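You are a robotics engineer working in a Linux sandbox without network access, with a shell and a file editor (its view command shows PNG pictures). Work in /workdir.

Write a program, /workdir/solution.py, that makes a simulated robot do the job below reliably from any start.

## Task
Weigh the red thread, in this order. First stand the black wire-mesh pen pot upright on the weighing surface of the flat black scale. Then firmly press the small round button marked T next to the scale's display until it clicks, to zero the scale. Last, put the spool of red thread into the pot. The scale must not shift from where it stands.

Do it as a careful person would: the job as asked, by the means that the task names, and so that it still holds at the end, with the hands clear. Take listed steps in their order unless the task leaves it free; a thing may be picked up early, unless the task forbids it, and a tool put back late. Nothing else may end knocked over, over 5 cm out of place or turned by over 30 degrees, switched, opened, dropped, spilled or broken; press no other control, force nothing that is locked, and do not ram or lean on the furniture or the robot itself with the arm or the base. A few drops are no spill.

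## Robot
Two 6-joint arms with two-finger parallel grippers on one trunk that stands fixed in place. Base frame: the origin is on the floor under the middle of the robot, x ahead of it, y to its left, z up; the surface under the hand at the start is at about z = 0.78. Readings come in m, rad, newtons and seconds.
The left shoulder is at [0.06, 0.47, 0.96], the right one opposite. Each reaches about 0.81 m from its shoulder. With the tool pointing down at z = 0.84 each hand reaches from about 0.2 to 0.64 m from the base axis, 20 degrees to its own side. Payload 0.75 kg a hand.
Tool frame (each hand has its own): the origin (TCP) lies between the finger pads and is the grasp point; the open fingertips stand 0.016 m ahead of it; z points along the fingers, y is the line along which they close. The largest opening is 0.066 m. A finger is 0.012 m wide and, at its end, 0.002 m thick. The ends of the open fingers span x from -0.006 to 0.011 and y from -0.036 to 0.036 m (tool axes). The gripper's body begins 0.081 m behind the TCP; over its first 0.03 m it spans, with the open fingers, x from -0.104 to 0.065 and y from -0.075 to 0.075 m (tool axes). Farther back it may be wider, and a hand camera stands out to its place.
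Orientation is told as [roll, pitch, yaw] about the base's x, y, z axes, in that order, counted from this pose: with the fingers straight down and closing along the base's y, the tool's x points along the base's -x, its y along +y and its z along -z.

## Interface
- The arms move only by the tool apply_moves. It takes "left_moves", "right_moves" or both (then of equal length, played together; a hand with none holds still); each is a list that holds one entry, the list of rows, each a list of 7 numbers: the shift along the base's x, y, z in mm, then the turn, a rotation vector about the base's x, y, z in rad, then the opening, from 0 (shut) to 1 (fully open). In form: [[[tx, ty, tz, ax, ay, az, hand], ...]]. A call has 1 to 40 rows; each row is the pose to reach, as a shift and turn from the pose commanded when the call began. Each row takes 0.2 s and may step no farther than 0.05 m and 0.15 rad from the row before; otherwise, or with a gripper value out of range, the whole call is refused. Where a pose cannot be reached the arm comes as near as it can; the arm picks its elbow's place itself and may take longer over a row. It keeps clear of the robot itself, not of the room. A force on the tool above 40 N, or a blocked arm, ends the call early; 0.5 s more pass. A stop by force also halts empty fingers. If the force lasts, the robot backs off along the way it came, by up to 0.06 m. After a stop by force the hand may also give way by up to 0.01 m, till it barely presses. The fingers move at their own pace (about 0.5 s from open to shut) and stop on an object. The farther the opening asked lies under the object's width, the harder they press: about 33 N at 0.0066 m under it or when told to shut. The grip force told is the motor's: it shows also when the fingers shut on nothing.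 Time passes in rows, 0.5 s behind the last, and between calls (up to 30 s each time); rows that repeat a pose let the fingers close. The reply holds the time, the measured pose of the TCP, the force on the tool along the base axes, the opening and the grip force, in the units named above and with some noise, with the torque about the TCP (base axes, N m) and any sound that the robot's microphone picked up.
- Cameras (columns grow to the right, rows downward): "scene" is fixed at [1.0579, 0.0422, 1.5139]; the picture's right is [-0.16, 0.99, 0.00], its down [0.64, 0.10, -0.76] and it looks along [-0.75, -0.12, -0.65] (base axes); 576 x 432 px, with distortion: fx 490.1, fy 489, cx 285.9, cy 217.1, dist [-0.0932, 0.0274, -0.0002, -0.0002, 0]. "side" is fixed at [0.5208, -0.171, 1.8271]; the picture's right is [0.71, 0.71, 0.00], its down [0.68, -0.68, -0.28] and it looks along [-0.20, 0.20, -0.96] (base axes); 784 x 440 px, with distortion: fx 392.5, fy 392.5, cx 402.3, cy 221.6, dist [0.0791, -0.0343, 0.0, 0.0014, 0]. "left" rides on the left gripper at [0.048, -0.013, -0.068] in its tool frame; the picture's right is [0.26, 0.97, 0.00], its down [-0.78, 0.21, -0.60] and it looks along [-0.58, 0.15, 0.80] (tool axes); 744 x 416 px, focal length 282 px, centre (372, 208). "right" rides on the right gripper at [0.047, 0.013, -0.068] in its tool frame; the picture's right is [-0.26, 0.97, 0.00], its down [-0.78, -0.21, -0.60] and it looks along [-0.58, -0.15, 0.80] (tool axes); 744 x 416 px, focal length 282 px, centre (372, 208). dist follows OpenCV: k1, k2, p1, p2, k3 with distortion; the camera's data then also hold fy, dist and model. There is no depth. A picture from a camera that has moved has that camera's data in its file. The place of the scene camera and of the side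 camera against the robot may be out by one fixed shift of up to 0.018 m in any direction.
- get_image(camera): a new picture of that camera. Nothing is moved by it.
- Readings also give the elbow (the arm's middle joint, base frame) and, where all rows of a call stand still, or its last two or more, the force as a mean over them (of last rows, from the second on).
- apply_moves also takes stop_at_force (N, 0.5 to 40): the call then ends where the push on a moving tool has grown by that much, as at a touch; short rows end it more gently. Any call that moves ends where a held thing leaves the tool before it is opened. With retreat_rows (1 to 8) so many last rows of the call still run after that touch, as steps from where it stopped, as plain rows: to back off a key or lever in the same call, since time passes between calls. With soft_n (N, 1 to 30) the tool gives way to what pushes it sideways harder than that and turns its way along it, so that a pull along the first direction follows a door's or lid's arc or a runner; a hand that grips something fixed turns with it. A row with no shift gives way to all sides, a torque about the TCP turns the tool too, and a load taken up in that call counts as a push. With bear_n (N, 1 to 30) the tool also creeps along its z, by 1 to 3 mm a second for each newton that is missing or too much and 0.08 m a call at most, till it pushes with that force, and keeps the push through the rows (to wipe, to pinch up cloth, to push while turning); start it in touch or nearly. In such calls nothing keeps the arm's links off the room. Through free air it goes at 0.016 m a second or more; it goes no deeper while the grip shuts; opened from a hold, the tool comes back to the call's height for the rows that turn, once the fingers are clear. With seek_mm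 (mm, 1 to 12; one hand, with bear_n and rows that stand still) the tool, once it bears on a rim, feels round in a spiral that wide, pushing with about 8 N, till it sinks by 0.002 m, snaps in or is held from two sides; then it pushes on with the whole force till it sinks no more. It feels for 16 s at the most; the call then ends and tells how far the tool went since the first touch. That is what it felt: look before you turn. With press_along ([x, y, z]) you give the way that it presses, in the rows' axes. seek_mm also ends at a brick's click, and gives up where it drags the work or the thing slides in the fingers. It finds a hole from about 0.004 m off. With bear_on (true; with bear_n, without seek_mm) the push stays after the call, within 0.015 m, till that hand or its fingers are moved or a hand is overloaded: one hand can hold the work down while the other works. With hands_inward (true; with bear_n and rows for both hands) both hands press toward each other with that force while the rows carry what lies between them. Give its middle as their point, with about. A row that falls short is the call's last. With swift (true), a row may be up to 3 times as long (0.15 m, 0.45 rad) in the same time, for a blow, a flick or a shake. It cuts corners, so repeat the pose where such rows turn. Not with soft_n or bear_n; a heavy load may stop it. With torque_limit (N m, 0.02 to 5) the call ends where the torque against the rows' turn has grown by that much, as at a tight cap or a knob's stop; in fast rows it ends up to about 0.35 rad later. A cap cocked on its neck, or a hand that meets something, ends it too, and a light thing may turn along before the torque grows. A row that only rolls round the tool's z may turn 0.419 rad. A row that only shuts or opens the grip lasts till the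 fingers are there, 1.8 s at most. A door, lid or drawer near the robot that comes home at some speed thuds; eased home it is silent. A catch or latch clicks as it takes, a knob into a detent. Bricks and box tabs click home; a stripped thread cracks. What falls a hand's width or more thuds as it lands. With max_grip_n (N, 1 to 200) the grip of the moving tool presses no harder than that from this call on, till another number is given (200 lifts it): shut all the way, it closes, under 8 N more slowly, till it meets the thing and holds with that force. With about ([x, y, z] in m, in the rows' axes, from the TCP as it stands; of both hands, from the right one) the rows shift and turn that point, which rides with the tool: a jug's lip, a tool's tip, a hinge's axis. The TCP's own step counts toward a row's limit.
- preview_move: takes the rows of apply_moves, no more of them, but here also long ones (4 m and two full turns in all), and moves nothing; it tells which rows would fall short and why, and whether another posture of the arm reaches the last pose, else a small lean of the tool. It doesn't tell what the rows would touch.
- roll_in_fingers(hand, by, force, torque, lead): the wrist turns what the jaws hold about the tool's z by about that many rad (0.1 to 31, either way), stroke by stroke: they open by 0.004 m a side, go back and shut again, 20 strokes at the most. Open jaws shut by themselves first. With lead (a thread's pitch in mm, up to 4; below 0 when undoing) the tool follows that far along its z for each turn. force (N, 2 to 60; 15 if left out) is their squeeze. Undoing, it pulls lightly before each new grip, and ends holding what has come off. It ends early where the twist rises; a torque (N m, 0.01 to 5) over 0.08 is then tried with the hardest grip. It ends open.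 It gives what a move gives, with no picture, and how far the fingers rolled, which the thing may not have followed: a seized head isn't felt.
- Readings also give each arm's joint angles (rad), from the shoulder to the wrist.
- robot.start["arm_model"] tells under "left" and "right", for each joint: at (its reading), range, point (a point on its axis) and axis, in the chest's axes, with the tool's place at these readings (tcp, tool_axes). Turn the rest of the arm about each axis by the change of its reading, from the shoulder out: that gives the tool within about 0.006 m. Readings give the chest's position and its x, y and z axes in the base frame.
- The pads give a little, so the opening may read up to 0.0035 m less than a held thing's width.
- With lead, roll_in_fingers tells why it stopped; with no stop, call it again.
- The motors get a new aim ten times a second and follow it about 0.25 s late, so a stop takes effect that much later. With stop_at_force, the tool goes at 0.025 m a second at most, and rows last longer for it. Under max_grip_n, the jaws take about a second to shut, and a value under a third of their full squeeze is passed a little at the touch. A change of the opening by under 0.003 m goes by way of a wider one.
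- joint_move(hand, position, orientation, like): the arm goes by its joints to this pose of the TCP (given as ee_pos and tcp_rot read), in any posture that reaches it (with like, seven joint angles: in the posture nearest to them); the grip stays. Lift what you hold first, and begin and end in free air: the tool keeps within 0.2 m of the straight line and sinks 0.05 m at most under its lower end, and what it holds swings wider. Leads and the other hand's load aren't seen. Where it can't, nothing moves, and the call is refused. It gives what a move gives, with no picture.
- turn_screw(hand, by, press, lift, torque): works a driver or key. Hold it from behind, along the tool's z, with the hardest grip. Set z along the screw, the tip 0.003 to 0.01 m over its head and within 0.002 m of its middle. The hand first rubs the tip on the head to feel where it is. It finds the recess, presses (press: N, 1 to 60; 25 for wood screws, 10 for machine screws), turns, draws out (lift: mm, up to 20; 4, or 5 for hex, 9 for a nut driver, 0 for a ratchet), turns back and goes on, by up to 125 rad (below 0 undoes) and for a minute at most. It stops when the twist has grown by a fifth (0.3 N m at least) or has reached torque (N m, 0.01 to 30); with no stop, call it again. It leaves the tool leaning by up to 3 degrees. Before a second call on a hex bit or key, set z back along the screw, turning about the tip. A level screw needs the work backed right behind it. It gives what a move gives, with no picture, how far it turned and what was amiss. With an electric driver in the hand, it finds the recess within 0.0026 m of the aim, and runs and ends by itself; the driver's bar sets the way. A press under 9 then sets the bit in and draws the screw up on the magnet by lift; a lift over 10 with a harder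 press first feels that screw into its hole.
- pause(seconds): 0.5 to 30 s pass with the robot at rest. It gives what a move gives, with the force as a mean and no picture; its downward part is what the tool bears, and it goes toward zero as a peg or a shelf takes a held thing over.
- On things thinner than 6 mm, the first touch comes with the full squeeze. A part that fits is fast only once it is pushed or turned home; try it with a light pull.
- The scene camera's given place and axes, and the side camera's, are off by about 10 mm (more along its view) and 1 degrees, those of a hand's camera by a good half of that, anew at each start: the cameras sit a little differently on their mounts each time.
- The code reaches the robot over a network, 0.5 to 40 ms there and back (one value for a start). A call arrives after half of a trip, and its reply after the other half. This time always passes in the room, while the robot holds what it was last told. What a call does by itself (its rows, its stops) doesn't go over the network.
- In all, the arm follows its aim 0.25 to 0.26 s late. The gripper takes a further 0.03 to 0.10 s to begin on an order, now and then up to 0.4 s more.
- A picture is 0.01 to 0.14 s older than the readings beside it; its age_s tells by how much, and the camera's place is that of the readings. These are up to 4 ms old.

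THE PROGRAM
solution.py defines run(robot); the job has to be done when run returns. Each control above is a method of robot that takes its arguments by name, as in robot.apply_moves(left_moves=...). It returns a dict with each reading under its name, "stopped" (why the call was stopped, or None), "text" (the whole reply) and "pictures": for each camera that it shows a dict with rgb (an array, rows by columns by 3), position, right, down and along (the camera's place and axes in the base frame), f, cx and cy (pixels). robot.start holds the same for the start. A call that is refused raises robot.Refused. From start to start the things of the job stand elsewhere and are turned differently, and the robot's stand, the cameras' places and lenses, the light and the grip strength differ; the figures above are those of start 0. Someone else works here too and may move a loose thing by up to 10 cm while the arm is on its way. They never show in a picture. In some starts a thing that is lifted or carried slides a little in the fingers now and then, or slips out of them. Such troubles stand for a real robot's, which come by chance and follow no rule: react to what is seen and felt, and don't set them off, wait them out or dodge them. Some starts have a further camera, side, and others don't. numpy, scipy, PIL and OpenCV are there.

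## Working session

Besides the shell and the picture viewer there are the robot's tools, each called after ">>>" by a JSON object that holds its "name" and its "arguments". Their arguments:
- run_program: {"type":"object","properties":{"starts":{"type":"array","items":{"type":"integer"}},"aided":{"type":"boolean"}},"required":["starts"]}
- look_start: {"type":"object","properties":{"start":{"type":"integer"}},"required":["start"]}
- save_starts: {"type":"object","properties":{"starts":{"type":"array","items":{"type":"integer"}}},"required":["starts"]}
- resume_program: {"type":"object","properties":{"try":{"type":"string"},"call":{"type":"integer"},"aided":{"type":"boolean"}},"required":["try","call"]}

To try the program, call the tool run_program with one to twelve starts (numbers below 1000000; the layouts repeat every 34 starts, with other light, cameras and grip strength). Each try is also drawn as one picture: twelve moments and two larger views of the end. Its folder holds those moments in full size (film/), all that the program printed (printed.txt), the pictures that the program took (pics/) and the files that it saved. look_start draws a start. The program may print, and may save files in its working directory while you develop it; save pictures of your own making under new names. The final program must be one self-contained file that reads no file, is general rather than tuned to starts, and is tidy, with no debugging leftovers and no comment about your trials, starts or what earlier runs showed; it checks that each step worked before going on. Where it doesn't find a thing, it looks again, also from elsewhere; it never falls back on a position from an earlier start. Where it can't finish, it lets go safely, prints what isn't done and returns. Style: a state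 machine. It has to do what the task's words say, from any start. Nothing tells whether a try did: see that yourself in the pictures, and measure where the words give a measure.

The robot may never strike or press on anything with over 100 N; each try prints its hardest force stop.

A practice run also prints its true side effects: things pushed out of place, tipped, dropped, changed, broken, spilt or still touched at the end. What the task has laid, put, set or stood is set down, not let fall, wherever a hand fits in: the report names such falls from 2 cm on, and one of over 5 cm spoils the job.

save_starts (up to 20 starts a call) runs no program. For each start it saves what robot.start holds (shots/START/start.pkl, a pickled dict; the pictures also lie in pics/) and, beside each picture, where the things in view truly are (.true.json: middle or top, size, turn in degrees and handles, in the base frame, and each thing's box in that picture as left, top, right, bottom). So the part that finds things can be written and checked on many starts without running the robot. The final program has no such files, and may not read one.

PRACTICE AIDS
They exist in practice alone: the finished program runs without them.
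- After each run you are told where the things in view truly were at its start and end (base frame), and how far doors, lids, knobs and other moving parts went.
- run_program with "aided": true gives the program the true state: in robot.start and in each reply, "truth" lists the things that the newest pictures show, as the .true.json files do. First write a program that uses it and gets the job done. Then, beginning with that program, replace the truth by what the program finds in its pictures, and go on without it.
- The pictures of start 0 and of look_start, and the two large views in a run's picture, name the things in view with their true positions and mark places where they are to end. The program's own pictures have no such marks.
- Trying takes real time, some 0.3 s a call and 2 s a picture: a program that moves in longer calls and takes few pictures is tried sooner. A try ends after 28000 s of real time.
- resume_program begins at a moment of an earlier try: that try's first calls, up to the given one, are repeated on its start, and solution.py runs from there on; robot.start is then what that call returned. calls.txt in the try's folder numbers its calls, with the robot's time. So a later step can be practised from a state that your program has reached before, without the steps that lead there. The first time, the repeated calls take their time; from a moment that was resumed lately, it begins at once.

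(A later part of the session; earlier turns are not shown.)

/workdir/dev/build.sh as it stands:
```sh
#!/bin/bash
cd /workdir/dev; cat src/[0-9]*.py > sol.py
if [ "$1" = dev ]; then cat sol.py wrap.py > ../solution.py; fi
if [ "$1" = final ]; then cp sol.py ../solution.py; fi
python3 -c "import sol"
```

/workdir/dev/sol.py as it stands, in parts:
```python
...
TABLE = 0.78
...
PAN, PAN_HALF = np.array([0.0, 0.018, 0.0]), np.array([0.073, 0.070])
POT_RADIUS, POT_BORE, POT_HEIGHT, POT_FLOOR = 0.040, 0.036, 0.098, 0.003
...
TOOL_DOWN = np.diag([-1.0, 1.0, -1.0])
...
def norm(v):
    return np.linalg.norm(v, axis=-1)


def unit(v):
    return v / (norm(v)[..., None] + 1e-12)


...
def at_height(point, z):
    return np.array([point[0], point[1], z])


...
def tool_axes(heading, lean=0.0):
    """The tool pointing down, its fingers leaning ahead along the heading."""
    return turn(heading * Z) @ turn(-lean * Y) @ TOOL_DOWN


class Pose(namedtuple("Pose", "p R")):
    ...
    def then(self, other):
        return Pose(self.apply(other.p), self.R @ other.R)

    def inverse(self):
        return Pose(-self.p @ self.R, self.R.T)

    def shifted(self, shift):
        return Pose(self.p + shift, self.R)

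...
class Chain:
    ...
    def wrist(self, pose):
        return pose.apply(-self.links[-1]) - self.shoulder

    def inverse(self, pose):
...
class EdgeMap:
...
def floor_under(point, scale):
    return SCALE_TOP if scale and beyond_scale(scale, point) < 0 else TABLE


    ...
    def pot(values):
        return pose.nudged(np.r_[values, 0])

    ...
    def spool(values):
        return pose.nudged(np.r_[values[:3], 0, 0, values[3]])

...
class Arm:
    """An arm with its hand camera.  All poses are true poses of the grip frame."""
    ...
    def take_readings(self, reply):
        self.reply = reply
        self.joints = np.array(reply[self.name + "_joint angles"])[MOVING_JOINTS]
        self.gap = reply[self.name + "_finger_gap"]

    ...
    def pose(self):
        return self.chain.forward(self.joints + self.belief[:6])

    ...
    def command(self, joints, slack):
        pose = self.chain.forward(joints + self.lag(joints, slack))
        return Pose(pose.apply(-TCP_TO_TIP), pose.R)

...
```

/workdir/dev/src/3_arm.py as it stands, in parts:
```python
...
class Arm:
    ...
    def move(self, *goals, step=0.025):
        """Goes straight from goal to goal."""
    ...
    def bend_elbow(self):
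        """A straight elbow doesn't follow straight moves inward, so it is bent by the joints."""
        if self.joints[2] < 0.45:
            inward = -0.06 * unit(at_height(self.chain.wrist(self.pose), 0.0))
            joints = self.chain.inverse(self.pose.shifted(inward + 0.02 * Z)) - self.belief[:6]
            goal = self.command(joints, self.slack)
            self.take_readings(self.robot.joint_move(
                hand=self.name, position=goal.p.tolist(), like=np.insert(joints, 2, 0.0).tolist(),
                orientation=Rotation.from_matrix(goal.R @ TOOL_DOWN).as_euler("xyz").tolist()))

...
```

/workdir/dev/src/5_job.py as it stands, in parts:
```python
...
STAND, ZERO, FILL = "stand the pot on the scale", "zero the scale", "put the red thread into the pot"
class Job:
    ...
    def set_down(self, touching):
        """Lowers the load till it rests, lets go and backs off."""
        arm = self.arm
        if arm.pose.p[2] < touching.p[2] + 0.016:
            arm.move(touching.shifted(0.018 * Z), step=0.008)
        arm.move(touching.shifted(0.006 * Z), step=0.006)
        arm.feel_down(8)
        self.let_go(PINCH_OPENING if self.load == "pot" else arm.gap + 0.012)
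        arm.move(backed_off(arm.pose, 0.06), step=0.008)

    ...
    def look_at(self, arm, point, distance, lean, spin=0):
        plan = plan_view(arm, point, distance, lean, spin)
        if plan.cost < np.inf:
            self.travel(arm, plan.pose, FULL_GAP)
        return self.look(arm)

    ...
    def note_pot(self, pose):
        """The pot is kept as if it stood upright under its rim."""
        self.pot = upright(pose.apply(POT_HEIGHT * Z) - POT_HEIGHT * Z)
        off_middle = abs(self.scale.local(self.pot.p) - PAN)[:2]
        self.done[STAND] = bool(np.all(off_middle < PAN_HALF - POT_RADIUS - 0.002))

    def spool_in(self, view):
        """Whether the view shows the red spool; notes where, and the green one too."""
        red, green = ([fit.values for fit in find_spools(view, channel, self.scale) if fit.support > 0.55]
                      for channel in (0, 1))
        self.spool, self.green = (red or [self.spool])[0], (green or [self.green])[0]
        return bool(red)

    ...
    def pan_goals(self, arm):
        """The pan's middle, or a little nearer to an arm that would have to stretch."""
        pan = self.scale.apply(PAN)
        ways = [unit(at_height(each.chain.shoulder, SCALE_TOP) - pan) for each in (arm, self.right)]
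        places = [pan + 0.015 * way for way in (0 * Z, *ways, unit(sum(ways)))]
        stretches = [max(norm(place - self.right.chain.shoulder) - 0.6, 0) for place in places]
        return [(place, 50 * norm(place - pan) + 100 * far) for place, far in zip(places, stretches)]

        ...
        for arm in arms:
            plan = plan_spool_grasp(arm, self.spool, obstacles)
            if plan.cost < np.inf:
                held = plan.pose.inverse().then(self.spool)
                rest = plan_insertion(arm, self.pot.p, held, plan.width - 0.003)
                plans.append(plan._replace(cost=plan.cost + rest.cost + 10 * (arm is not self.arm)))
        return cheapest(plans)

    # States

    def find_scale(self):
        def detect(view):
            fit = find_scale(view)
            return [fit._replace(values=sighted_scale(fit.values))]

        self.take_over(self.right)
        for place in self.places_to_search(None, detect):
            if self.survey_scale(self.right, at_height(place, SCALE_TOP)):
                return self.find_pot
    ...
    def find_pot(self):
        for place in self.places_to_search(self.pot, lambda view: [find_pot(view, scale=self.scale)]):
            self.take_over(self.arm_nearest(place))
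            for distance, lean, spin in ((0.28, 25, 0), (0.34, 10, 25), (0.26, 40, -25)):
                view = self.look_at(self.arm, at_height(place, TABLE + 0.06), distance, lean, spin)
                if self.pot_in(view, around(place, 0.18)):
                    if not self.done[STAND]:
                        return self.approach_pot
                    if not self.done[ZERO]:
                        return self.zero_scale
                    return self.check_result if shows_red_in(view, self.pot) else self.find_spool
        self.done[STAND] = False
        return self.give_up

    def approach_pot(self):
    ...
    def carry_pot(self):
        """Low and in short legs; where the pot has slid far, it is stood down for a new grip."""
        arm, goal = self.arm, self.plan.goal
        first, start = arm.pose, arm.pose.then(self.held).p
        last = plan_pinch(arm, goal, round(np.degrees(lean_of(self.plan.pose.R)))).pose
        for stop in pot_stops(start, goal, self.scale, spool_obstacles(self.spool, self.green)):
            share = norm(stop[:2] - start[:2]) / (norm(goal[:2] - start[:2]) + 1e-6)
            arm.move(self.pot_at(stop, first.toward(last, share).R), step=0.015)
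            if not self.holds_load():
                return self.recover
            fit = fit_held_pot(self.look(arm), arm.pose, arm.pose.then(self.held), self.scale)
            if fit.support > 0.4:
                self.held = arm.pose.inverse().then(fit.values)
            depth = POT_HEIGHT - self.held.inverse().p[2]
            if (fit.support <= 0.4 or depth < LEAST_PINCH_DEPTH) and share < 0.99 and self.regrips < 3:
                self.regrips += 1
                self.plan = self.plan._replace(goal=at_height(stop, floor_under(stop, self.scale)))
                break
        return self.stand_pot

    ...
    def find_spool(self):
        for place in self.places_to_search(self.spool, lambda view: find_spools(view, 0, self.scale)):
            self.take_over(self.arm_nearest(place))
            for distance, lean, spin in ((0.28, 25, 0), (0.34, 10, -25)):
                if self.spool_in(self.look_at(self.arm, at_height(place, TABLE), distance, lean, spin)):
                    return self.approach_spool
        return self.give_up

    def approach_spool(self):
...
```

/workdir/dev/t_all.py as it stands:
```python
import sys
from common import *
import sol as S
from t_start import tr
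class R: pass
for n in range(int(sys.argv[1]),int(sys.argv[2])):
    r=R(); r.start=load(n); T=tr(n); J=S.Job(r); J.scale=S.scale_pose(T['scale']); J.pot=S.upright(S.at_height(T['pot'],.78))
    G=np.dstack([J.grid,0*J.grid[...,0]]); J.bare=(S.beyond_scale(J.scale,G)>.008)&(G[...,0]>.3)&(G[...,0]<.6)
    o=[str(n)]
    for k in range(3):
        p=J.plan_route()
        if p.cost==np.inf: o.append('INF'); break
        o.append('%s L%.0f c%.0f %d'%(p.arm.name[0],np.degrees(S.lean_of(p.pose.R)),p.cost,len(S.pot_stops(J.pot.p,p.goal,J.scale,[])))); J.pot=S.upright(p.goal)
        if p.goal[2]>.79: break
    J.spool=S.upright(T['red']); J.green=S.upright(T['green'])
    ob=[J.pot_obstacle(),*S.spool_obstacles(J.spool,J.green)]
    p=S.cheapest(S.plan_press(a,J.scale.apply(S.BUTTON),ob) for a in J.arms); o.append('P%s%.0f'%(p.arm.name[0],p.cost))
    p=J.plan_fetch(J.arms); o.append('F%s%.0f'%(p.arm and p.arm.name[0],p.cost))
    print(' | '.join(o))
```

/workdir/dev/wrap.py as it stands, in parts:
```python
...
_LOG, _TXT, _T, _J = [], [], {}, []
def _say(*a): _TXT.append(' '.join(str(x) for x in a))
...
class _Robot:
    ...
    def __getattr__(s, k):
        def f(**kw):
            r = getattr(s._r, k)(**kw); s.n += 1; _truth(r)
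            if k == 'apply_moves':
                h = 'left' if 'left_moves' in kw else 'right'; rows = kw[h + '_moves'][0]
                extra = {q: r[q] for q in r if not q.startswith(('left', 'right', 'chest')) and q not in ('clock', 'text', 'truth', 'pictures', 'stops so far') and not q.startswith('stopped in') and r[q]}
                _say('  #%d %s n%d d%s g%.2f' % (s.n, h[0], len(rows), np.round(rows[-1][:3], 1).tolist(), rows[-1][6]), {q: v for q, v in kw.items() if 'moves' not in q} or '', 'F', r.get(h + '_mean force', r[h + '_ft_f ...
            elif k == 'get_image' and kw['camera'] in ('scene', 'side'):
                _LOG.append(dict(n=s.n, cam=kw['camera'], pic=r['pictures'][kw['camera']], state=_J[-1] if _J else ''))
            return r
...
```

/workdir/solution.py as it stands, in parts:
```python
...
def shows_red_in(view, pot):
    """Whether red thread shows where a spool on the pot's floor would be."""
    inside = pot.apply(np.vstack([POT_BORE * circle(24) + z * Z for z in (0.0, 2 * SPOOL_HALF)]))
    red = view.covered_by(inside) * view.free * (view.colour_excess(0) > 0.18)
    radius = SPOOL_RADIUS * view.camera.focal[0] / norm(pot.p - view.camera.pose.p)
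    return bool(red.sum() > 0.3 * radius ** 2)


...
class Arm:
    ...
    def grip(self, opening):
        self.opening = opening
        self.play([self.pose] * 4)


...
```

>>> {"name": "run_program", "arguments": {"starts": [18], "aided": true}}

```text
start 18: the program crashed; ended at 6 s after 5 calls; force stops 0; side effects: none; picture: runs/011_start18/film.png
truly, at the start (base frame, m): pen pot middle [0.4, 0.031, 0.829], turned -41.0 degrees; parcel scale pan top [0.434, -0.183, 0.798], turned -70.0 degrees; parcel scale tare button middle [0.355, -0.27, 0.799], slid to -0.0 (shut 0.0, open 0.002); thread spool middle [0.467, -0.458, 0.801], turned 174.0 degrees; parcel scale middle [0.417, -0.189, 0.789], turned -70.0 degrees; thread spool middle [0.385, -0.448, 0.801], turned -90.0 degrees; pack of black mini mesh middle [0.711, -0.41, 0.877]
truly, at the end (base frame, m): pen pot middle [0.4, 0.031, 0.829], turned -41.0 degrees; parcel scale pan top [0.434, -0.183, 0.798], turned -70.0 degrees; parcel scale tare button middle [0.355, -0.27, 0.799], slid to -0.0 (shut 0.0, open 0.002); thread spool middle [0.467, -0.458, 0.801], turned 174.0 degrees; parcel scale middle [0.417, -0.189, 0.789], turned -70.0 degrees; thread spool middle [0.385, -0.448, 0.801], turned -90.0 degrees; pack of black mini mesh middle [0.711, -0.41, 0.877]
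truly, parts that move: parcel scale tare button slides from 0 (shut) to 2 (open) mm: -0 at the start, -0 to -0 on the way, -0 at the end
before [1.12 0.87 0.15 0.   2.13 1.11] [0.285 0.    1.049]
clock: 1.7 | left_ee_pos: [0.2853, 0.0102, 1.0825] | left_tcp_rot: [-0.007, -0.004, -0.002] | left_ft_force: [9.4, -16.0, 14.3] | left_ft_torque: [-0.38, -0.26, 0.01] | left_finger_gap: 0.0661 | left_grip_force: 0.1 | left_joint angles: [1.115, 0.894, 0.0, 0.031, 0.002, 2.21, 1.114] | left_elbow: [0.18, 0.2278, 1.1
before [1.12 0.89 0.03 0.   2.21 1.11] [0.28  0.01  1.068]
clock: 2.5 | left_ee_pos: [0.2853, 0.0102, 1.0826] | left_tcp_rot: [-0.007, -0.004, -0.002] | left_ft_force: [3.4, -6.5, 0.1] | left_ft_torque: [-0.37, -0.25, 0.05] | left_finger_gap: 0.0661 | left_grip_force: 0.0 | left_joint angles: [1.115, 0.894, 0.0, 0.031, 0.002, 2.21, 1.114] | left_elbow: [0.18, 0.2278, 1.101
before [1.12 0.89 0.03 0.   2.21 1.11] [0.28  0.01  1.068]
clock: 3.2 | left_ee_pos: [0.2852, 0.0102, 1.0829] | left_tcp_rot: [-0.007, -0.004, -0.002] | left_ft_force: [3.2, -6.9, -0.4] | left_ft_torque: [-0.36, -0.26, 0.04] | left_finger_gap: 0.0661 | left_grip_force: 0.1 | left_joint angles: [1.115, 0.894, 0.0, 0.03, 0.002, 2.211, 1.114] | left_elbow: [0.18, 0.2278, 1.10
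after [1.12 0.89 0.03 0.   2.21 1.11] [0.28  0.01  1.069]
stopped in row 5 (left hand): the arm was blocked; the commanded pose is now the measured one
moved [1.1  0.87 0.04 0.   2.21 1.11] [0.283 0.014 1.08 ] [1.1  0.87 0.   0.04 0.   2.21 1.11]
Traceback (most recent call last):
  File "solution.py", line 1613, in run
    try: a.move(a.pose.toward(rest, 0.1))
         ~~~~~~^^^^^^^^^^^^^^^^^^^^^^^^^^
  File "solution.py", line 1555, in new
    r = old(*a, **k); after(r, *a, **k); return r
  File "solution.py", line 859, in move
    self.play([commands[0], *path_through(commands, 0.048, 0.14)][:39])
    ~~~~~~~~~^^^^^^^^^^^^^^^^^^^^^^^^^^^^^^^^^^^^^^^^^^^^^^^^^^^^^^^^^^
  File "solution.py", line 1555, in new
    r = old(*a, **k); after(r, *a, **k); return r
                      ~~~~~^^^^^^^^^^^^
  File "solution.py", line 1563, in <lambda>
    _hook(Arm, 'play', lambda r, arm, *a, **k: _TXT.append(_TXT.pop() + ' at %s' % _mm(arm.pose.p)))
                                                           ~~~~~~~~^^
IndexError: pop from empty list
```

```bash
cd /workdir/dev; ./build.sh; cp sol.py ../solution.py; cat >> ../solution.py <<'E'

def run(robot):
    a = Arm(robot, 'left')
    rest = Pose(np.array([0.26, -0.54 * a.chain.sign, 1.06]), tool_axes(0.0))
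    inward = -unit(at_height(a.chain.wrist(a.pose), 0.0))
    for goal in (a.pose.shifted(0.12 * inward + 0.02 * Z), rest):
        joints = a.chain.inverse(goal)
        g = a.command(joints, a.slack)
        print('want', np.round(joints, 2), np.round(g.p, 3))
        r = robot.joint_move(hand='left', position=g.p.tolist(), like=np.insert(joints, 2, 0.0).tolist(), orientation=Rotation.from_matrix(g.R @ TOOL_DOWN).as_euler("xyz").tolist())
        a.take_readings(r)
        print(r['stopped'], [l for l in r['text'].split('\n') if not l.startswith(('right', 'chest'))])
E
```

```text
(no output)
```

>>> {"name": "run_program", "arguments": {"starts": [18], "aided": true}}

```text
start 18: the program ran to its end; ended at 4 s after 2 calls; force stops 0; side effects: none; picture: runs/012_start18/film.png
truly, at the start (base frame, m): pen pot middle [0.4, 0.031, 0.829], turned -41.0 degrees; parcel scale pan top [0.434, -0.183, 0.798], turned -70.0 degrees; parcel scale tare button middle [0.355, -0.27, 0.799], slid to -0.0 (shut 0.0, open 0.002); thread spool middle [0.467, -0.458, 0.801], turned 174.0 degrees; parcel scale middle [0.417, -0.189, 0.789], turned -70.0 degrees; thread spool middle [0.385, -0.448, 0.801], turned -90.0 degrees; pack of black mini mesh middle [0.711, -0.41, 0.877]
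truly, at the end (base frame, m): pen pot middle [0.4, 0.031, 0.829], turned -41.0 degrees; parcel scale pan top [0.434, -0.183, 0.798], turned -70.0 degrees; parcel scale tare button middle [0.355, -0.27, 0.799], slid to -0.0 (shut 0.0, open 0.002); thread spool middle [0.467, -0.458, 0.801], turned 174.0 degrees; parcel scale middle [0.417, -0.189, 0.789], turned -70.0 degrees; thread spool middle [0.385, -0.448, 0.801], turned -90.0 degrees; pack of black mini mesh middle [0.711, -0.41, 0.877]
truly, parts that move: parcel scale tare button slides from 0 (shut) to 2 (open) mm: -0 at the start, -0 to -0 on the way, -0 at the end
want [1.12 0.16 1.29 0.   1.7  1.11] [0.237 0.11  1.092]
None ['clock: 2.1', 'left_ee_pos: [0.2389, 0.1055, 1.0764]', 'left_tcp_rot: [0.025, 0.012, 0.0]', 'left_ft_force: [10.3, -18.1, 7.2]', 'left_ft_torque: [0.4, 0.14, -0.01]', 'left_finger_gap: 0.0661', 'left_grip_force: 0.1', 'left_joint angles: [1.114, 0.183, 0.0, 1.281, 0.002, 1.705, 1.112]', 'left_elbow: [0.111, 0.3688, 1.2439]']
want [-0.33 -0.47  1.98 -0.    1.63 -0.33] [0.265 0.54  1.077]
None ['clock: 4.4', 'left_ee_pos: [0.2673, 0.5394, 1.0727]', 'left_tcp_rot: [-0.002, 0.01, 0.0]', 'left_ft_force: [10.6, 2.7, 7.1]', 'left_ft_torque: [-0.21, 0.22, 0.01]', 'left_finger_gap: 0.0661', 'left_grip_force: 0.0', 'left_joint angles: [-0.321, -0.457, 0.0, 1.97, -0.002, 1.639, -0.323]', 'left_elbow: [-0.0151, 0.445, 1.2541]']
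```

```bash
cd /workdir/dev; cp -r src src_010; python3 - <<'E'
import re
def sub(f, a, b):
    s=open(f).read(); assert s.count(a)==1,(a,s.count(a)); open(f,'w').write(s.replace(a,b))
sub('src/3_arm.py','inward = -0.06 * unit','inward = -0.12 * unit')
J='src/5_job.py'
sub(J,'''        if arm.pose.p[2] < touching.p[2] + 0.016:
            arm.move(touching.shifted(0.018 * Z), step=0.008)
        arm.move(touching.shifted(0.006 * Z), step=0.006)
''','''        above = min(0.006, arm.pose.p[2] - touching.p[2] - 0.003)
        arm.move(touching.shifted(above * Z), step=0.006)
''')
sub(J,'''        self.done[STAND] = bool(np.all(off_middle < PAN_HALF - POT_RADIUS - 0.002))
''','''        margin = -0.002 if self.done[STAND] else 0.003
        self.done[STAND] = bool(np.all(off_middle < PAN_HALF - POT_RADIUS - margin))
''')
sub(J,'places = [pan + 0.015 * way','places = [pan + 0.009 * way')
sub(J,'''                self.plan = self.plan._replace(goal=at_height(stop, floor_under(stop, self.scale)))
''','''                foot = arm.pose.then(self.held).p
                self.plan = self.plan._replace(goal=at_height(foot, floor_under(foot, self.scale)))
''')
sub(J,'''                if self.spool_in(self.look_at(self.arm, at_height(place, TABLE), distance, lean, spin)):
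                    return self.approach_spool
''','''                if self.spool_in(self.look_at(self.arm, at_height(place, TABLE), distance, lean, spin)):
                    in_pot = norm((self.spool.p - self.pot.p)[:2]) < POT_RADIUS
                    return self.check_result if in_pot else self.approach_spool
''')
E
./build.sh; OMP_NUM_THREADS=1 python3 t_all.py 0 17 > /tmp/a.txt & OMP_NUM_THREADS=1 python3 t_all.py 17 34 > /tmp/b.txt; wait; cat /tmp/a.txt /tmp/b.txt
```

```text
0 | l L15 c17 4 | r L30 c9 2 | Pr2 | Fr26
1 | l L20 c11 3 | r L25 c2 4 | Pr2 | Fr22
2 | l L40 c21 6 | Pr2 | Fr29
3 | r L25 c3 5 | Pr2 | Fr21
4 | r L25 c4 5 | Pr3 | Fr19
5 | l L15 c11 3 | r L25 c3 2 | Pr2 | Fr22
6 | r L20 c2 4 | Pr3 | Fr19
7 | r L30 c7 4 | Pr3 | Fr21
8 | l L20 c9 3 | r L20 c1 4 | Pr3 | Fr20
9 | l L20 c9 3 | r L20 c1 4 | Pr3 | Fr20
10 | l L30 c7 4 | Pr3 | Fr21
11 | r L15 c0 5 | Pr4 | Fr19
12 | l L20 c9 4 | r L20 c1 4 | Pr3 | Fr21
13 | l L35 c10 5 | Pr2 | Fr21
14 | l L25 c12 3 | r L25 c2 4 | Pr2 | Fr23
15 | l L15 c9 4 | r L20 c1 4 | Pr3 | Fr20
16 | l L25 c7 5 | Pr2 | Fr21
17 | l L25 c6 4 | Pr2 | Fr22
18 | r L25 c3 4 | Pr3 | Fr19
19 | l L25 c7 5 | Pr3 | Fr21
20 | l L30 c8 4 | Pr2 | Fr23
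21 | l L30 c9 5 | Pr3 | Fr20
22 | r L30 c8 4 | Pr3 | Fr21
23 | l L20 c9 4 | r L20 c1 4 | Pr3 | Fr20
24 | l L25 c8 4 | Pr2 | Fr23
25 | l L20 c10 3 | r L20 c1 4 | Pr3 | Fr20
26 | l L30 c9 5 | Pr2 | Fr20
27 | r L30 c9 4 | Pr2 | Fr23
28 | l L20 c9 4 | r L20 c1 4 | Pr3 | Fr20
29 | l L30 c9 4 | Pr3 | Fr21
30 | l L25 c25 3 | r L35 c15 2 | Pr2 | Fr28
31 | l L20 c9 4 | r L20 c1 4 | Pr3 | Fr19
32 | l L20 c6 4 | Pr2 | Fr25
33 | r L35 c9 4 | Pr3 | Fr21
```

```bash
cd /workdir/dev; python3 - <<'E'
def sub(f, a, b):
    s=open(f).read(); assert s.count(a)==1,(a,s.count(a)); open(f,'w').write(s.replace(a,b))
J='src/5_job.py'
sub(J,'''                    if not self.done[STAND]:
                        return self.approach_pot
                    if not self.done[ZERO]:
                        return self.zero_scale
                    return self.check_result if shows_red_in(view, self.pot) else self.find_spool
        self.done[STAND] = False
        return self.give_up
''','''                    return self.next_step(filled=shows_red_in(view, self.pot))
        self.done[STAND] = False
        return self.give_up
''')
sub(J,'''    # States

''','''    def next_step(self, filled):
        """A pot that must be stood anew is also zeroed anew, unless the thread is already in it."""
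        if not self.done[STAND]:
            self.done[ZERO] &= filled
            return self.approach_pot
        if not self.done[ZERO]:
            return self.zero_scale
        return self.check_result if filled else self.find_spool

    # States

''')
W='wrap.py'
sub(W,"            elif k == 'get_image'","            elif k == 'joint_move': _say('  #%d joint_move' % s.n)\n            elif k == 'get_image'")
E
cat > fault_spool.py <<'E'

# ---- fault: drop the spool once
_F = {'n': 0, 'done': False}
_mv = Arm.move
def _move(arm, *g, **k):
    _mv(arm, *g, **k)
    if _J and _J[-1] == 'carry_spool' and not _F['done']:
        _F['n'] += 1
        if _F['n'] == 1 + int(arm.robot.start['left_ee_pos'][0] * 1e4) % 2:
            _F['done'] = True; _say('** FAULT drop', _F['n']); print('drop', _F['n'])
            arm.grip(0.036); arm.grip(0.0)
Arm.move = _move
E
./build.sh dev; cat fault_spool.py >> ../solution.py
```

```text
(no output)
```

>>> {"name": "run_program", "arguments": {"starts": [3,4,6,7,10,11,17,18], "aided": true}}

```text
start 3: the program ran to its end; ended at 154 s after 84 calls; force stops 0; side effects: none; picture: runs/013_start3/film.png
truly, at the start (base frame, m): pen pot middle [0.365, 0.065, 0.829], turned -82.0 degrees; parcel scale pan top [0.522, -0.241, 0.798], turned -112.0 degrees; parcel scale tare button middle [0.405, -0.254, 0.799], slid to -0.0 (shut 0.0, open 0.002); thread spool middle [0.449, -0.446, 0.801], turned 44.0 degrees; parcel scale middle [0.505, -0.234, 0.789], turned -112.0 degrees; thread spool middle [0.385, -0.47, 0.801], turned -90.0 degrees; pack of black mini mesh middle [0.711, -0.41, 0.877]; white headband middle [0.759, 0.647, 0.887]; small wicker basket middle [0.778, -0.437, 0.867],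 turned -92.0 degrees; pack of navy mini mesh middle [0.794, -0.42, 0.88]
truly, at the end (base frame, m): pen pot middle [0.531, -0.236, 0.847], turned -134.0 degrees; parcel scale pan top [0.522, -0.241, 0.798], turned -112.0 degrees; parcel scale tare button middle [0.405, -0.254, 0.799], slid to -0.0 (shut 0.0, open 0.002); thread spool middle [0.546, -0.351, 0.802], turned -53.0 degrees; parcel scale middle [0.505, -0.234, 0.789], turned -112.0 degrees; thread spool middle [0.385, -0.47, 0.801], turned -90.0 degrees
truly, parts that move: parcel scale tare button slides from 0 (shut) to 2 (open) mm: -0 at the start, -0 to 2 on the way, -0 at the end
drop 2
Not done: put the red thread into the pot
fisc fipo appo grpo capo stpo fipo zesc fisp apsp grsp casp recover fipo fisp apsp apsp apsp giup finish

start 4: the program ran to its end; ended at 228 s after 136 calls; force stops 0; side effects: thread red on the floor; picture: runs/013_start4/film.png
truly, at the start (base frame, m): pen pot middle [0.432, 0.026, 0.829], turned 71.0 degrees; parcel scale pan top [0.483, -0.214, 0.798], turned -90.0 degrees; parcel scale tare button middle [0.379, -0.269, 0.799], slid to -0.0 (shut 0.0, open 0.002); thread spool middle [0.53, -0.347, 0.801], turned 121.0 degrees; parcel scale middle [0.465, -0.214, 0.789], turned -90.0 degrees; thread spool middle [0.385, -0.444, 0.801], turned -90.0 degrees; pack of black mini mesh middle [0.711, -0.31, 0.877]
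truly, at the end (base frame, m): pen pot middle [0.485, -0.211, 0.847], turned 36.0 degrees; parcel scale pan top [0.483, -0.214, 0.798], turned -90.0 degrees; parcel scale tare button middle [0.379, -0.269, 0.799], slid to -0.0 (shut 0.0, open 0.002); thread spool middle [0.203, -0.788, 0.021], turned 138.0 degrees; parcel scale middle [0.465, -0.214, 0.789], turned -90.0 degrees; thread spool middle [0.385, -0.444, 0.801], turned -90.0 degrees
truly, parts that move: parcel scale tare button slides from 0 (shut) to 2 (open) mm: -0 at the start, -0 to 2 on the way, -0 at the end; front flap of the cork carton turns from 0 (shut) to 110 (open) degrees: 78 at the start, 78 to 78 on the way, 78 at the end; left flap of the cork carton turns from 0 (shut) to 110 (open) degrees: 104 at the start, 104 to 104 on the way, 104 at the end; right flap of the cork carton turns from 0 (shut) to 110 (open) degrees: 112 at the start, 112 to 112 on the way, 112 at the end
drop 1
Not done: put the red thread into the pot
fisc fipo appo grpo capo stpo fipo zesc fisp apsp grsp casp recover fipo fisp giup finish

start 6: the program ran to its end; ended at 174 s after 94 calls; force stops 0; side effects: none; picture: runs/013_start6/film.png
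truly, at the start (base frame, m): pen pot middle [0.476, -0.058, 0.829], turned 142.0 degrees; parcel scale pan top [0.483, -0.248, 0.798], turned -90.0 degrees; parcel scale tare button middle [0.379, -0.303, 0.799], slid to -0.0 (shut 0.0, open 0.002); thread spool middle [0.421, -0.379, 0.801], turned 50.0 degrees; parcel scale middle [0.465, -0.248, 0.789], turned -90.0 degrees; thread spool middle [0.385, -0.478, 0.801], turned -90.0 degrees; cream fringe purse middle [0.683, 0.29, 0.792]
truly, at the end (base frame, m): pen pot middle [0.49, -0.251, 0.847], turned 100.0 degrees; parcel scale pan top [0.483, -0.248, 0.798], turned -90.0 degrees; parcel scale tare button middle [0.379, -0.303, 0.799], slid to -0.0 (shut 0.0, open 0.002); thread spool middle [0.48, -0.256, 0.816], turned -64.0 degrees; parcel scale middle [0.465, -0.248, 0.789], turned -90.0 degrees; thread spool middle [0.385, -0.478, 0.801], turned -90.0 degrees
truly, parts that move: parcel scale tare button slides from 0 (shut) to 2 (open) mm: -0 at the start, -0 to 2 on the way, -0 at the end
drop 1
fisc fipo appo grpo capo stpo fipo zesc fisp apsp grsp casp recover fipo fisp apsp grsp casp puspin chre finish

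start 7: the program ran to its end; ended at 178 s after 94 calls; force stops 0; side effects: none; picture: runs/013_start7/film.png
truly, at the start (base frame, m): pen pot middle [0.409, 0.083, 0.829], turned 122.0 degrees; parcel scale pan top [0.483, -0.148, 0.798], turned -90.0 degrees; parcel scale tare button middle [0.379, -0.203, 0.799], slid to -0.0 (shut 0.0, open 0.002); thread spool middle [0.446, -0.481, 0.801], turned 95.0 degrees; parcel scale middle [0.465, -0.148, 0.789], turned -90.0 degrees; thread spool middle [0.385, -0.378, 0.801], turned -90.0 degrees; pack of black mini mesh middle [0.711, -0.36, 0.877]
truly, at the end (base frame, m): pen pot middle [0.487, -0.146, 0.847], turned 91.0 degrees; parcel scale pan top [0.483, -0.148, 0.798], turned -90.0 degrees; parcel scale tare button middle [0.379, -0.203, 0.799], slid to -0.0 (shut 0.0, open 0.002); thread spool middle [0.505, -0.133, 0.823], turned 133.0 degrees; parcel scale middle [0.465, -0.148, 0.789], turned -90.0 degrees; thread spool middle [0.385, -0.378, 0.801], turned -90.0 degrees
truly, parts that move: parcel scale tare button slides from 0 (shut) to 2 (open) mm: -0 at the start, -0 to 2 on the way, -0 at the end
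drop 1
fisc fipo appo fipo appo grpo capo stpo fipo zesc fisp apsp grsp casp recover fipo fisp apsp grsp casp puspin chre finish

start 10: the program ran to its end; ended at 364 s after 179 calls; force stops 0; side effects: none; picture: runs/013_start10/film.png
truly, at the start (base frame, m): pen pot middle [0.5, 0.105, 0.829], turned 130.0 degrees; parcel scale pan top [0.402, -0.091, 0.798], turned -88.0 degrees; parcel scale tare button middle [0.3, -0.151, 0.799], slid to -0.0 (shut 0.0, open 0.002); thread spool middle [0.402, -0.331, 0.801], turned 84.0 degrees; parcel scale middle [0.384, -0.092, 0.789], turned -88.0 degrees; thread spool middle [0.35, -0.28, 0.801], turned -90.0 degrees; pack of black mini mesh middle [0.711, -0.31, 0.877]
truly, at the end (base frame, m): pen pot middle [0.394, -0.085, 0.847], turned 86.0 degrees; parcel scale pan top [0.402, -0.091, 0.798], turned -88.0 degrees; parcel scale tare button middle [0.3, -0.151, 0.799], slid to -0.0 (shut 0.0, open 0.002); thread spool middle [0.407, -0.314, 0.794], turned 160.0 degrees; parcel scale middle [0.384, -0.092, 0.789], turned -88.0 degrees; thread spool middle [0.35, -0.28, 0.801], turned -90.0 degrees
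truly, parts that move: parcel scale tare button slides from 0 (shut) to 2 (open) mm: -0 at the start, -0 to 2 on the way, -0 at the end
drop 1
Not done: put the red thread into the pot
fisc fipo appo grpo capo stpo fipo zesc fisp apsp grsp casp recover fipo fisp apsp grsp fisp apsp grsp fisp apsp grsp fisp apsp grsp fisp apsp grsp fisp apsp grsp fisp apsp grsp fisp apsp grsp fisp apsp grsp giup finish

start 11: the program ran to its end; ended at 178 s after 95 calls; force stops 0; side effects: none; picture: runs/013_start11/film.png
truly, at the start (base frame, m): pen pot middle [0.373, -0.032, 0.829], turned 125.0 degrees; parcel scale pan top [0.483, -0.271, 0.798], turned -90.0 degrees; parcel scale tare button middle [0.379, -0.326, 0.799], slid to -0.0 (shut 0.0, open 0.002); thread spool middle [0.37, -0.449, 0.801], turned 129.0 degrees; parcel scale middle [0.465, -0.271, 0.789], turned -90.0 degrees; thread spool middle [0.385, -0.501, 0.801], turned -90.0 degrees; cream fringe purse middle [0.683, 0.291, 0.792]
truly, at the end (base frame, m): pen pot middle [0.486, -0.271, 0.847], turned 77.0 degrees; parcel scale pan top [0.483, -0.271, 0.798], turned -90.0 degrees; parcel scale tare button middle [0.379, -0.326, 0.799], slid to -0.0 (shut 0.0, open 0.002); thread spool middle [0.486, -0.257, 0.827], turned -174.0 degrees; parcel scale middle [0.465, -0.271, 0.789], turned -90.0 degrees; thread spool middle [0.385, -0.501, 0.801], turned -90.0 degrees
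truly, parts that move: parcel scale tare button slides from 0 (shut) to 2 (open) mm: -0 at the start, -0 to 2 on the way, -0 at the end
drop 1
fisc fipo appo grpo capo stpo fipo zesc fisp apsp grsp casp recover fipo fisp apsp grsp casp puspin chre finish

start 17: the program ran to its end; ended at 421 s after 217 calls; force stops 0; side effects: thread red is still touched; pen pot is still touched; picture: runs/013_start17/film.png
truly, at the start (base frame, m): pen pot middle [0.347, 0.173, 0.829], turned 35.0 degrees; parcel scale pan top [0.437, -0.05, 0.798], turned -109.0 degrees; parcel scale tare button middle [0.321, -0.068, 0.799], slid to -0.0 (shut 0.0, open 0.002); thread spool middle [0.471, -0.305, 0.801], turned -119.0 degrees; parcel scale middle [0.42, -0.044, 0.789], turned -109.0 degrees; thread spool middle [0.385, -0.357, 0.801], turned -90.0 degrees
truly, at the end (base frame, m): pen pot middle [0.266, -0.537, 1.062], turned -83.0 degrees; parcel scale pan top [0.437, -0.05, 0.798], turned -109.0 degrees; parcel scale tare button middle [0.321, -0.068, 0.799], slid to -0.0 (shut 0.0, open 0.002); thread spool middle [0.279, -0.541, 1.04], turned -32.0 degrees; parcel scale middle [0.42, -0.044, 0.789], turned -109.0 degrees; thread spool middle [0.385, -0.357, 0.801], turned -90.0 degrees
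truly, parts that move: parcel scale tare button slides from 0 (shut) to 2 (open) mm: -0 at the start, -0 to 2 on the way, -0 at the end; front flap of the cork carton turns from 0 (shut) to 110 (open) degrees: 78 at the start, 78 to 78 on the way, 78 at the end; left flap of the cork carton turns from 0 (shut) to 110 (open) degrees: 104 at the start, 104 to 104 on the way, 104 at the end; right flap of the cork carton turns from 0 (shut) to 110 (open) degrees: 112 at the start, 112 to 112 on the way, 112 at the end
drop 1
Not done: stand the pot on the scale; put the red thread into the pot
fisc fipo appo grpo capo recover recover fipo appo grpo capo stpo fipo zesc fisp apsp grsp casp recover fipo fisp apsp grsp recover fipo fisp apsp grsp casp puspin recover recover fipo giup finish

start 18: the program ran to its end; ended at 182 s after 98 calls; force stops 0; side effects: none; picture: runs/013_start18/film.png
truly, at the start (base frame, m): pen pot middle [0.4, 0.031, 0.829], turned -41.0 degrees; parcel scale pan top [0.434, -0.183, 0.798], turned -70.0 degrees; parcel scale tare button middle [0.355, -0.27, 0.799], slid to -0.0 (shut 0.0, open 0.002); thread spool middle [0.467, -0.458, 0.801], turned 174.0 degrees; parcel scale middle [0.417, -0.189, 0.789], turned -70.0 degrees; thread spool middle [0.385, -0.448, 0.801], turned -90.0 degrees; pack of black mini mesh middle [0.711, -0.41, 0.877]
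truly, at the end (base frame, m): pen pot middle [0.437, -0.185, 0.847], turned -68.0 degrees; parcel scale pan top [0.434, -0.183, 0.798], turned -70.0 degrees; parcel scale tare button middle [0.355, -0.27, 0.799], slid to -0.0 (shut 0.0, open 0.002); thread spool middle [0.434, -0.187, 0.816], turned 127.0 degrees; parcel scale middle [0.417, -0.189, 0.789], turned -70.0 degrees; thread spool middle [0.385, -0.448, 0.801], turned -90.0 degrees
truly, parts that move: parcel scale tare button slides from 0 (shut) to 2 (open) mm: -0 at the start, -0 to 2 on the way, -0 at the end
drop 2
fisc fipo appo appo grpo capo stpo fipo zesc fisp apsp grsp casp recover fipo fisp apsp grsp casp puspin chre finish
```

```bash
cd /workdir/runs; awk '/FAULT/{f=1} f' 013_start3/trace.txt | cut -c1-200 | tail -32; echo; echo ======; awk '/== carry_pot/{f=1} /== zero_scale/{f=0} f' 013_start17/trace.txt | cut -c1-260 | head -40
```

```text
  #70 r n5 d[0.0, 0.0, 0.0] g0.00  F [-5.84, -2.98, 1.12] gap 0.0  at [474.3, -311.4, 968.0]
  #71 r n5 d[0.0, 0.0, 0.0] g0.33  F [-3.66, -1.83, 1.85] gap 0.0219  at [474.3, -311.4, 968.0]
== find_pot #71 cpu 28 pen[531.0, -236.0, 847.0]/t0 red[546.0, -351.0, 802.0]/t62
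  #72 r n6 d[-69.2, 47.2, 12.7] g1.00  F [12.92, 6.91, -0.66] gap 0.0659  at [409.4, -262.2, 977.5] err [-2.2, -0.6, 1.4] w0.386
  look 21 #73 pen[531.0, -236.0, 847.0]/t0 red[546.0, -351.0, 802.0]/t62
   scale 0.88/0.58 [501.4, -230.4] [0.0, 0.8, -1.1, -0.1, 2.6, -1.0, 248.3] mount 0.99
   find_pot  ([529.1, -233.3, 797.8], 'tilt 0.6') 0.98/0.51
   find_pot  ([526.8, -233.8, 799.0], 'tilt 0.2') 0.99/0.51
   shows_red_in False
== find_spool #73 cpu 29 pen[531.0, -236.0, 847.0]/t0 red[546.0, -351.0, 802.0]/t62
  #74 r n6 d[-49.0, -64.3, -51.2] g1.00  F [10.94, 6.83, 0.65] gap 0.0659  at [358.3, -328.2, 929.6] err [1.0, -1.9, -1.4] w0.296
  look 22 #75 pen[531.0, -236.0, 847.0]/t0 red[546.0, -351.0, 802.0]/t62
   scale 0.85/0.92 [501.0, -230.6] [0.0, 0.7, -0.9, -0.1, 2.5, -1.0, 248.4] mount 0.99
   find_spools 0 ([554.2, -356.2, 801.5], 'tilt 0.0') 0.78/12.02
   find_spools 1 ([381.8, -471.2, 800.8], 'tilt 0.0') 0.97/23.53
== approach_spool #75 cpu 29 pen[531.0, -236.0, 847.0]/t0 red[546.0, -351.0, 802.0]/t62
  #76 r n16 d[200.6, -63.9, -0.3] g0.76  F [-18.18, -0.29, -2.91] gap 0.0499  at [552.1, -391.4, 928.7] err [-0.8, -0.6, -2.3] w0.522
  #77 r n8 d[-1.0, 23.0, -72.7] g0.76  F [3.4, -0.37, 6.01] gap 0.0499  at [552.7, -371.2, 862.2] err [-0.9, 0.6, 2.2] w0.507
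  look 23 #78 pen[531.0, -236.0, 847.0]/t0 red[546.0, -351.0, 802.0]/t62
   scale 0.83/0.48 [500.4, -231.4] [0.0, 0.6, -0.7, -0.1, 2.5, -1.0, 248.2] mount 0.99
   find_spools 0 ([542.7, -359.4, 806.4], 'tilt 90.0') 0.87/24.79
== approach_spool #78 cpu 32 pen[531.0, -236.0, 847.0]/t0 red[546.0, -351.0, 802.0]/t62
  #79 r n7 d[2.2, -21.5, 93.6] g0.76  F [1.55, 0.96, -8.02] gap 0.0499  at [554.5, -387.5, 930.7] err [2.7, 1.9, -0.3] w0.525
  #80 r n7 d[2.5, -9.4, -21.5] g0.76  F [-22.0, -0.68, -4.11] gap 0.0499  at [557.6, -397.9, 929.7] err [0.0, -0.9, -1.3] w0.547
  #81 r n9 d[-9.4, 22.0, -73.4] g0.76  F [3.21, -0.3, 5.34] gap 0.0499  at [550.6, -379.4, 860.5] err [-0.0, 0.0, 0.2] w0.523
  look 24 #82 pen[531.0, -236.0, 847.0]/t0 red[546.0, -351.0, 802.0]/t62
   find_spools 0 ([538.4, -336.0, 779.9], 'tilt 90.0') 0.70/23.32
== approach_spool #82 cpu 34 pen[531.0, -236.0, 847.0]/t0 red[546.0, -351.0, 802.0]/t62
== give_up #82 cpu 34 pen[531.0, -236.0, 847.0]/t0 red[546.0, -351.0, 802.0]/t62
== finish #82 cpu 34 pen[531.0, -236.0, 847.0]/t0 red[546.0, -351.0, 802.0]/t62
  #83 r n7 d[9.4, -20.9, 96.7] g0.76  F [0.82, 0.7, -8.05] gap 0.0499  at [557.2, -396.4, 931.5] err [-0.6, 0.3, 0.5] w0.546
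  #84 r n26 d[-298.1, -144.8, 100.0] g1.00  F [10.57, -2.37, 4.32] gap 0.0661  at [259.6, -539.2, 1059.4] err [-0.4, 0.8, -0.6] w0.380

======
== carry_pot #28 cpu 24 pen[355.0, 170.0, 833.0]/t7 red[471.0, -305.0, 801.0]/t0
  #29 l n4 d[0.8, 0.7, 34.7] g0.00  F [-0.68, 2.15, -10.93] gap 0.0037  at [338.0, 134.4, 868.2] err [-1.5, 3.2, -2.1] w0.374
  look 12 #30 pen[354.0, 173.0, 852.0]/t7 red[471.0, -305.0, 801.0]/t0
   scale 0.97/0.55 [423.1, -49.1] [-1.9, -0.4, 0.5, 5.4, -1.2, -1.5, 251.3] mount 1.00
   fit_held_pot  ([357.1, 176.9, 803.6], 'tilt 7.7') 0.59/0.44
  #31 l n6 d[-2.1, -53.3, -13.6] g0.00  F [-7.35, 13.11, 0.4] gap 0.0037  at [340.5, 80.1, 869.3] err [-1.2, -0.2, -0.6] w0.411
  look 13 #32 pen[363.0, 114.0, 853.0]/t7 red[471.0, -305.0, 801.0]/t0
   scale 0.97/0.60 [423.2, -48.7] [-1.9, -0.4, 0.5, 5.3, -1.2, -1.4, 251.4] mount 1.00
   fit_held_pot  ([368.3, 117.3, 804.4], 'tilt 7.5') 0.61/0.44
  #33 l n4 d[2.8, 1.2, 46.5] g0.00  F [-0.31, 1.22, -9.27] gap 0.0  at [342.5, 79.3, 901.1] err [0.9, -1.1, 3.0] w0.420
== recover #33 cpu 26 pen[368.0, 107.0, 832.0]/t5 red[471.0, -305.0, 801.0]/t0
  #34 l n5 d[0.0, 0.0, 0.0] g0.00  F [0.85, 1.1, -9.06] gap 0.0 {'stopped': 'stopped in row 2 (left hand): the held thing left the tool; the commanded pose is now the measured one'}
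== recover #34 cpu 26 pen[375.0, 107.0, 829.0]/t0 red[471.0, -305.0, 801.0]/t0
  #35 l n5 d[0.0, 0.0, 0.0] g0.00  F [1.46, -2.61, 1.15] gap 0.0  at [342.5, 79.4, 901.5]
  #36 l n5 d[0.0, 0.0, 0.0] g0.55  F [1.31, -2.58, 0.72] gap 0.0361  at [342.5, 79.2, 901.6]
== find_pot #36 cpu 26 pen[375.0, 107.0, 829.0]/t0 red[471.0, -305.0, 801.0]/t0
  #37 l n5 d[-13.2, 12.1, 34.0] g0.55  F [8.62, -13.82, -2.13] gap 0.0361  at [330.5, 89.0, 927.4] err [-0.9, 0.9, -3.6] w0.418
  #38 l n8 d[-47.9, 105.9, 49.1] g1.00  F [7.36, -11.81, 1.2] gap 0.0663  at [278.5, 188.5, 985.6] err [0.3, 0.1, -0.6] w0.348
  look 14 #39 pen[375.0, 107.0, 829.0]/t0 red[471.0, -305.0, 801.0]/t0
   scale 0.91/0.80 [423.2, -48.9] [-1.9, -0.4, 0.5, 5.3, -1.2, -1.5, 251.3] mount 1.00
   find_pot  ([375.2, 105.8, 780.6], 'tilt 0.2') 0.89/0.66
   find_pot  ([374.7, 106.2, 781.5], 'tilt 0.3') 0.88/0.66
   shows_red_in False
== approach_pot #39 cpu 27 pen[375.0, 107.0, 829.0]/t0 red[471.0, -305.0, 801.0]/t0
   route left 6.3 25 [435.0, -47.4, 798.0]
  #40 l n7 d[48.7, -104.0, -55.4] g0.55  F [-6.75, 12.65, -0.94] gap 0.0359  at [326.8, 95.2, 930.7] err [-1.3, -0.5, -0.3] w0.413
  #41 l n4 d[7.9, -2.4, -13.1] g0.55  F [-5.83, 9.43, 1.08] gap 0.0359  at [335.9, 92.0, 919.6] err [3.0, 0.2, 2.0] w0.415
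  look 15 #42 pen[375.0, 107.0, 829.0]/t0 red[471.0, -305.0, 801.0]/t0
   scale 0.94/0.84 [423.2, -48.8] [-1.9, -0.4, 0.5, 5.3, -1.2, -1.4, 251.3] mount 1.00
   find_pot  ([375.4, 105.1, 779.1], 'tilt 0.4') 0.70/0.51
   find_pot  ([374.9, 105.2, 779.7], 'tilt 0.4') 0.69/0.50
== grasp_pot #42 cpu 30 pen[375.0, 107.0, 829.0]/t0 red[471.0, -305.0, 801.0]/t0
  #43 l n7 d[6.8, -9.1, -31.2] g0.55  F [-7.16, 9.12, 1.62] gap 0.0359  at [342.8, 83.5, 888.9] err [-0.7, -0.4, 0.0] w0.415
  look 16 #44 pen[375.0, 107.0, 829.0]/t0 red[471.0, -305.0, 801.0]/t0
   scale 0.89/0.84 [423.3, -48.7] [-1.9, -0.4, 0.5, 5.3, -1.2, -1.4, 251.4] mount 1.00
   fit_pot  ([378.4, 105.6, 778.7], 'tilt 0.8') 0.58/0.51
  #45 l n8 d[15.6, -12.4, -41.5] g0.55  F [-8.49, 12.33, 2.27] gap 0.0359  at [358.5, 72.4, 846.9] err [-1.0, -0.2, -0.9] w0.424
  look 17 #46 pen[375.0, 107.0, 829.0]/t0 red[471.0, -305.0, 801.0]/t0
   fit_pot  ([375.1, 105.9, 780.2], 'tilt 0.2') 0.71/0.53
  #47 l n5 d[0.0, 0.0, 0.0] g0.00  F [-9.09, 12.46, 1.41] gap 0.0055  at [359.7, 71.9, 846.6]
```

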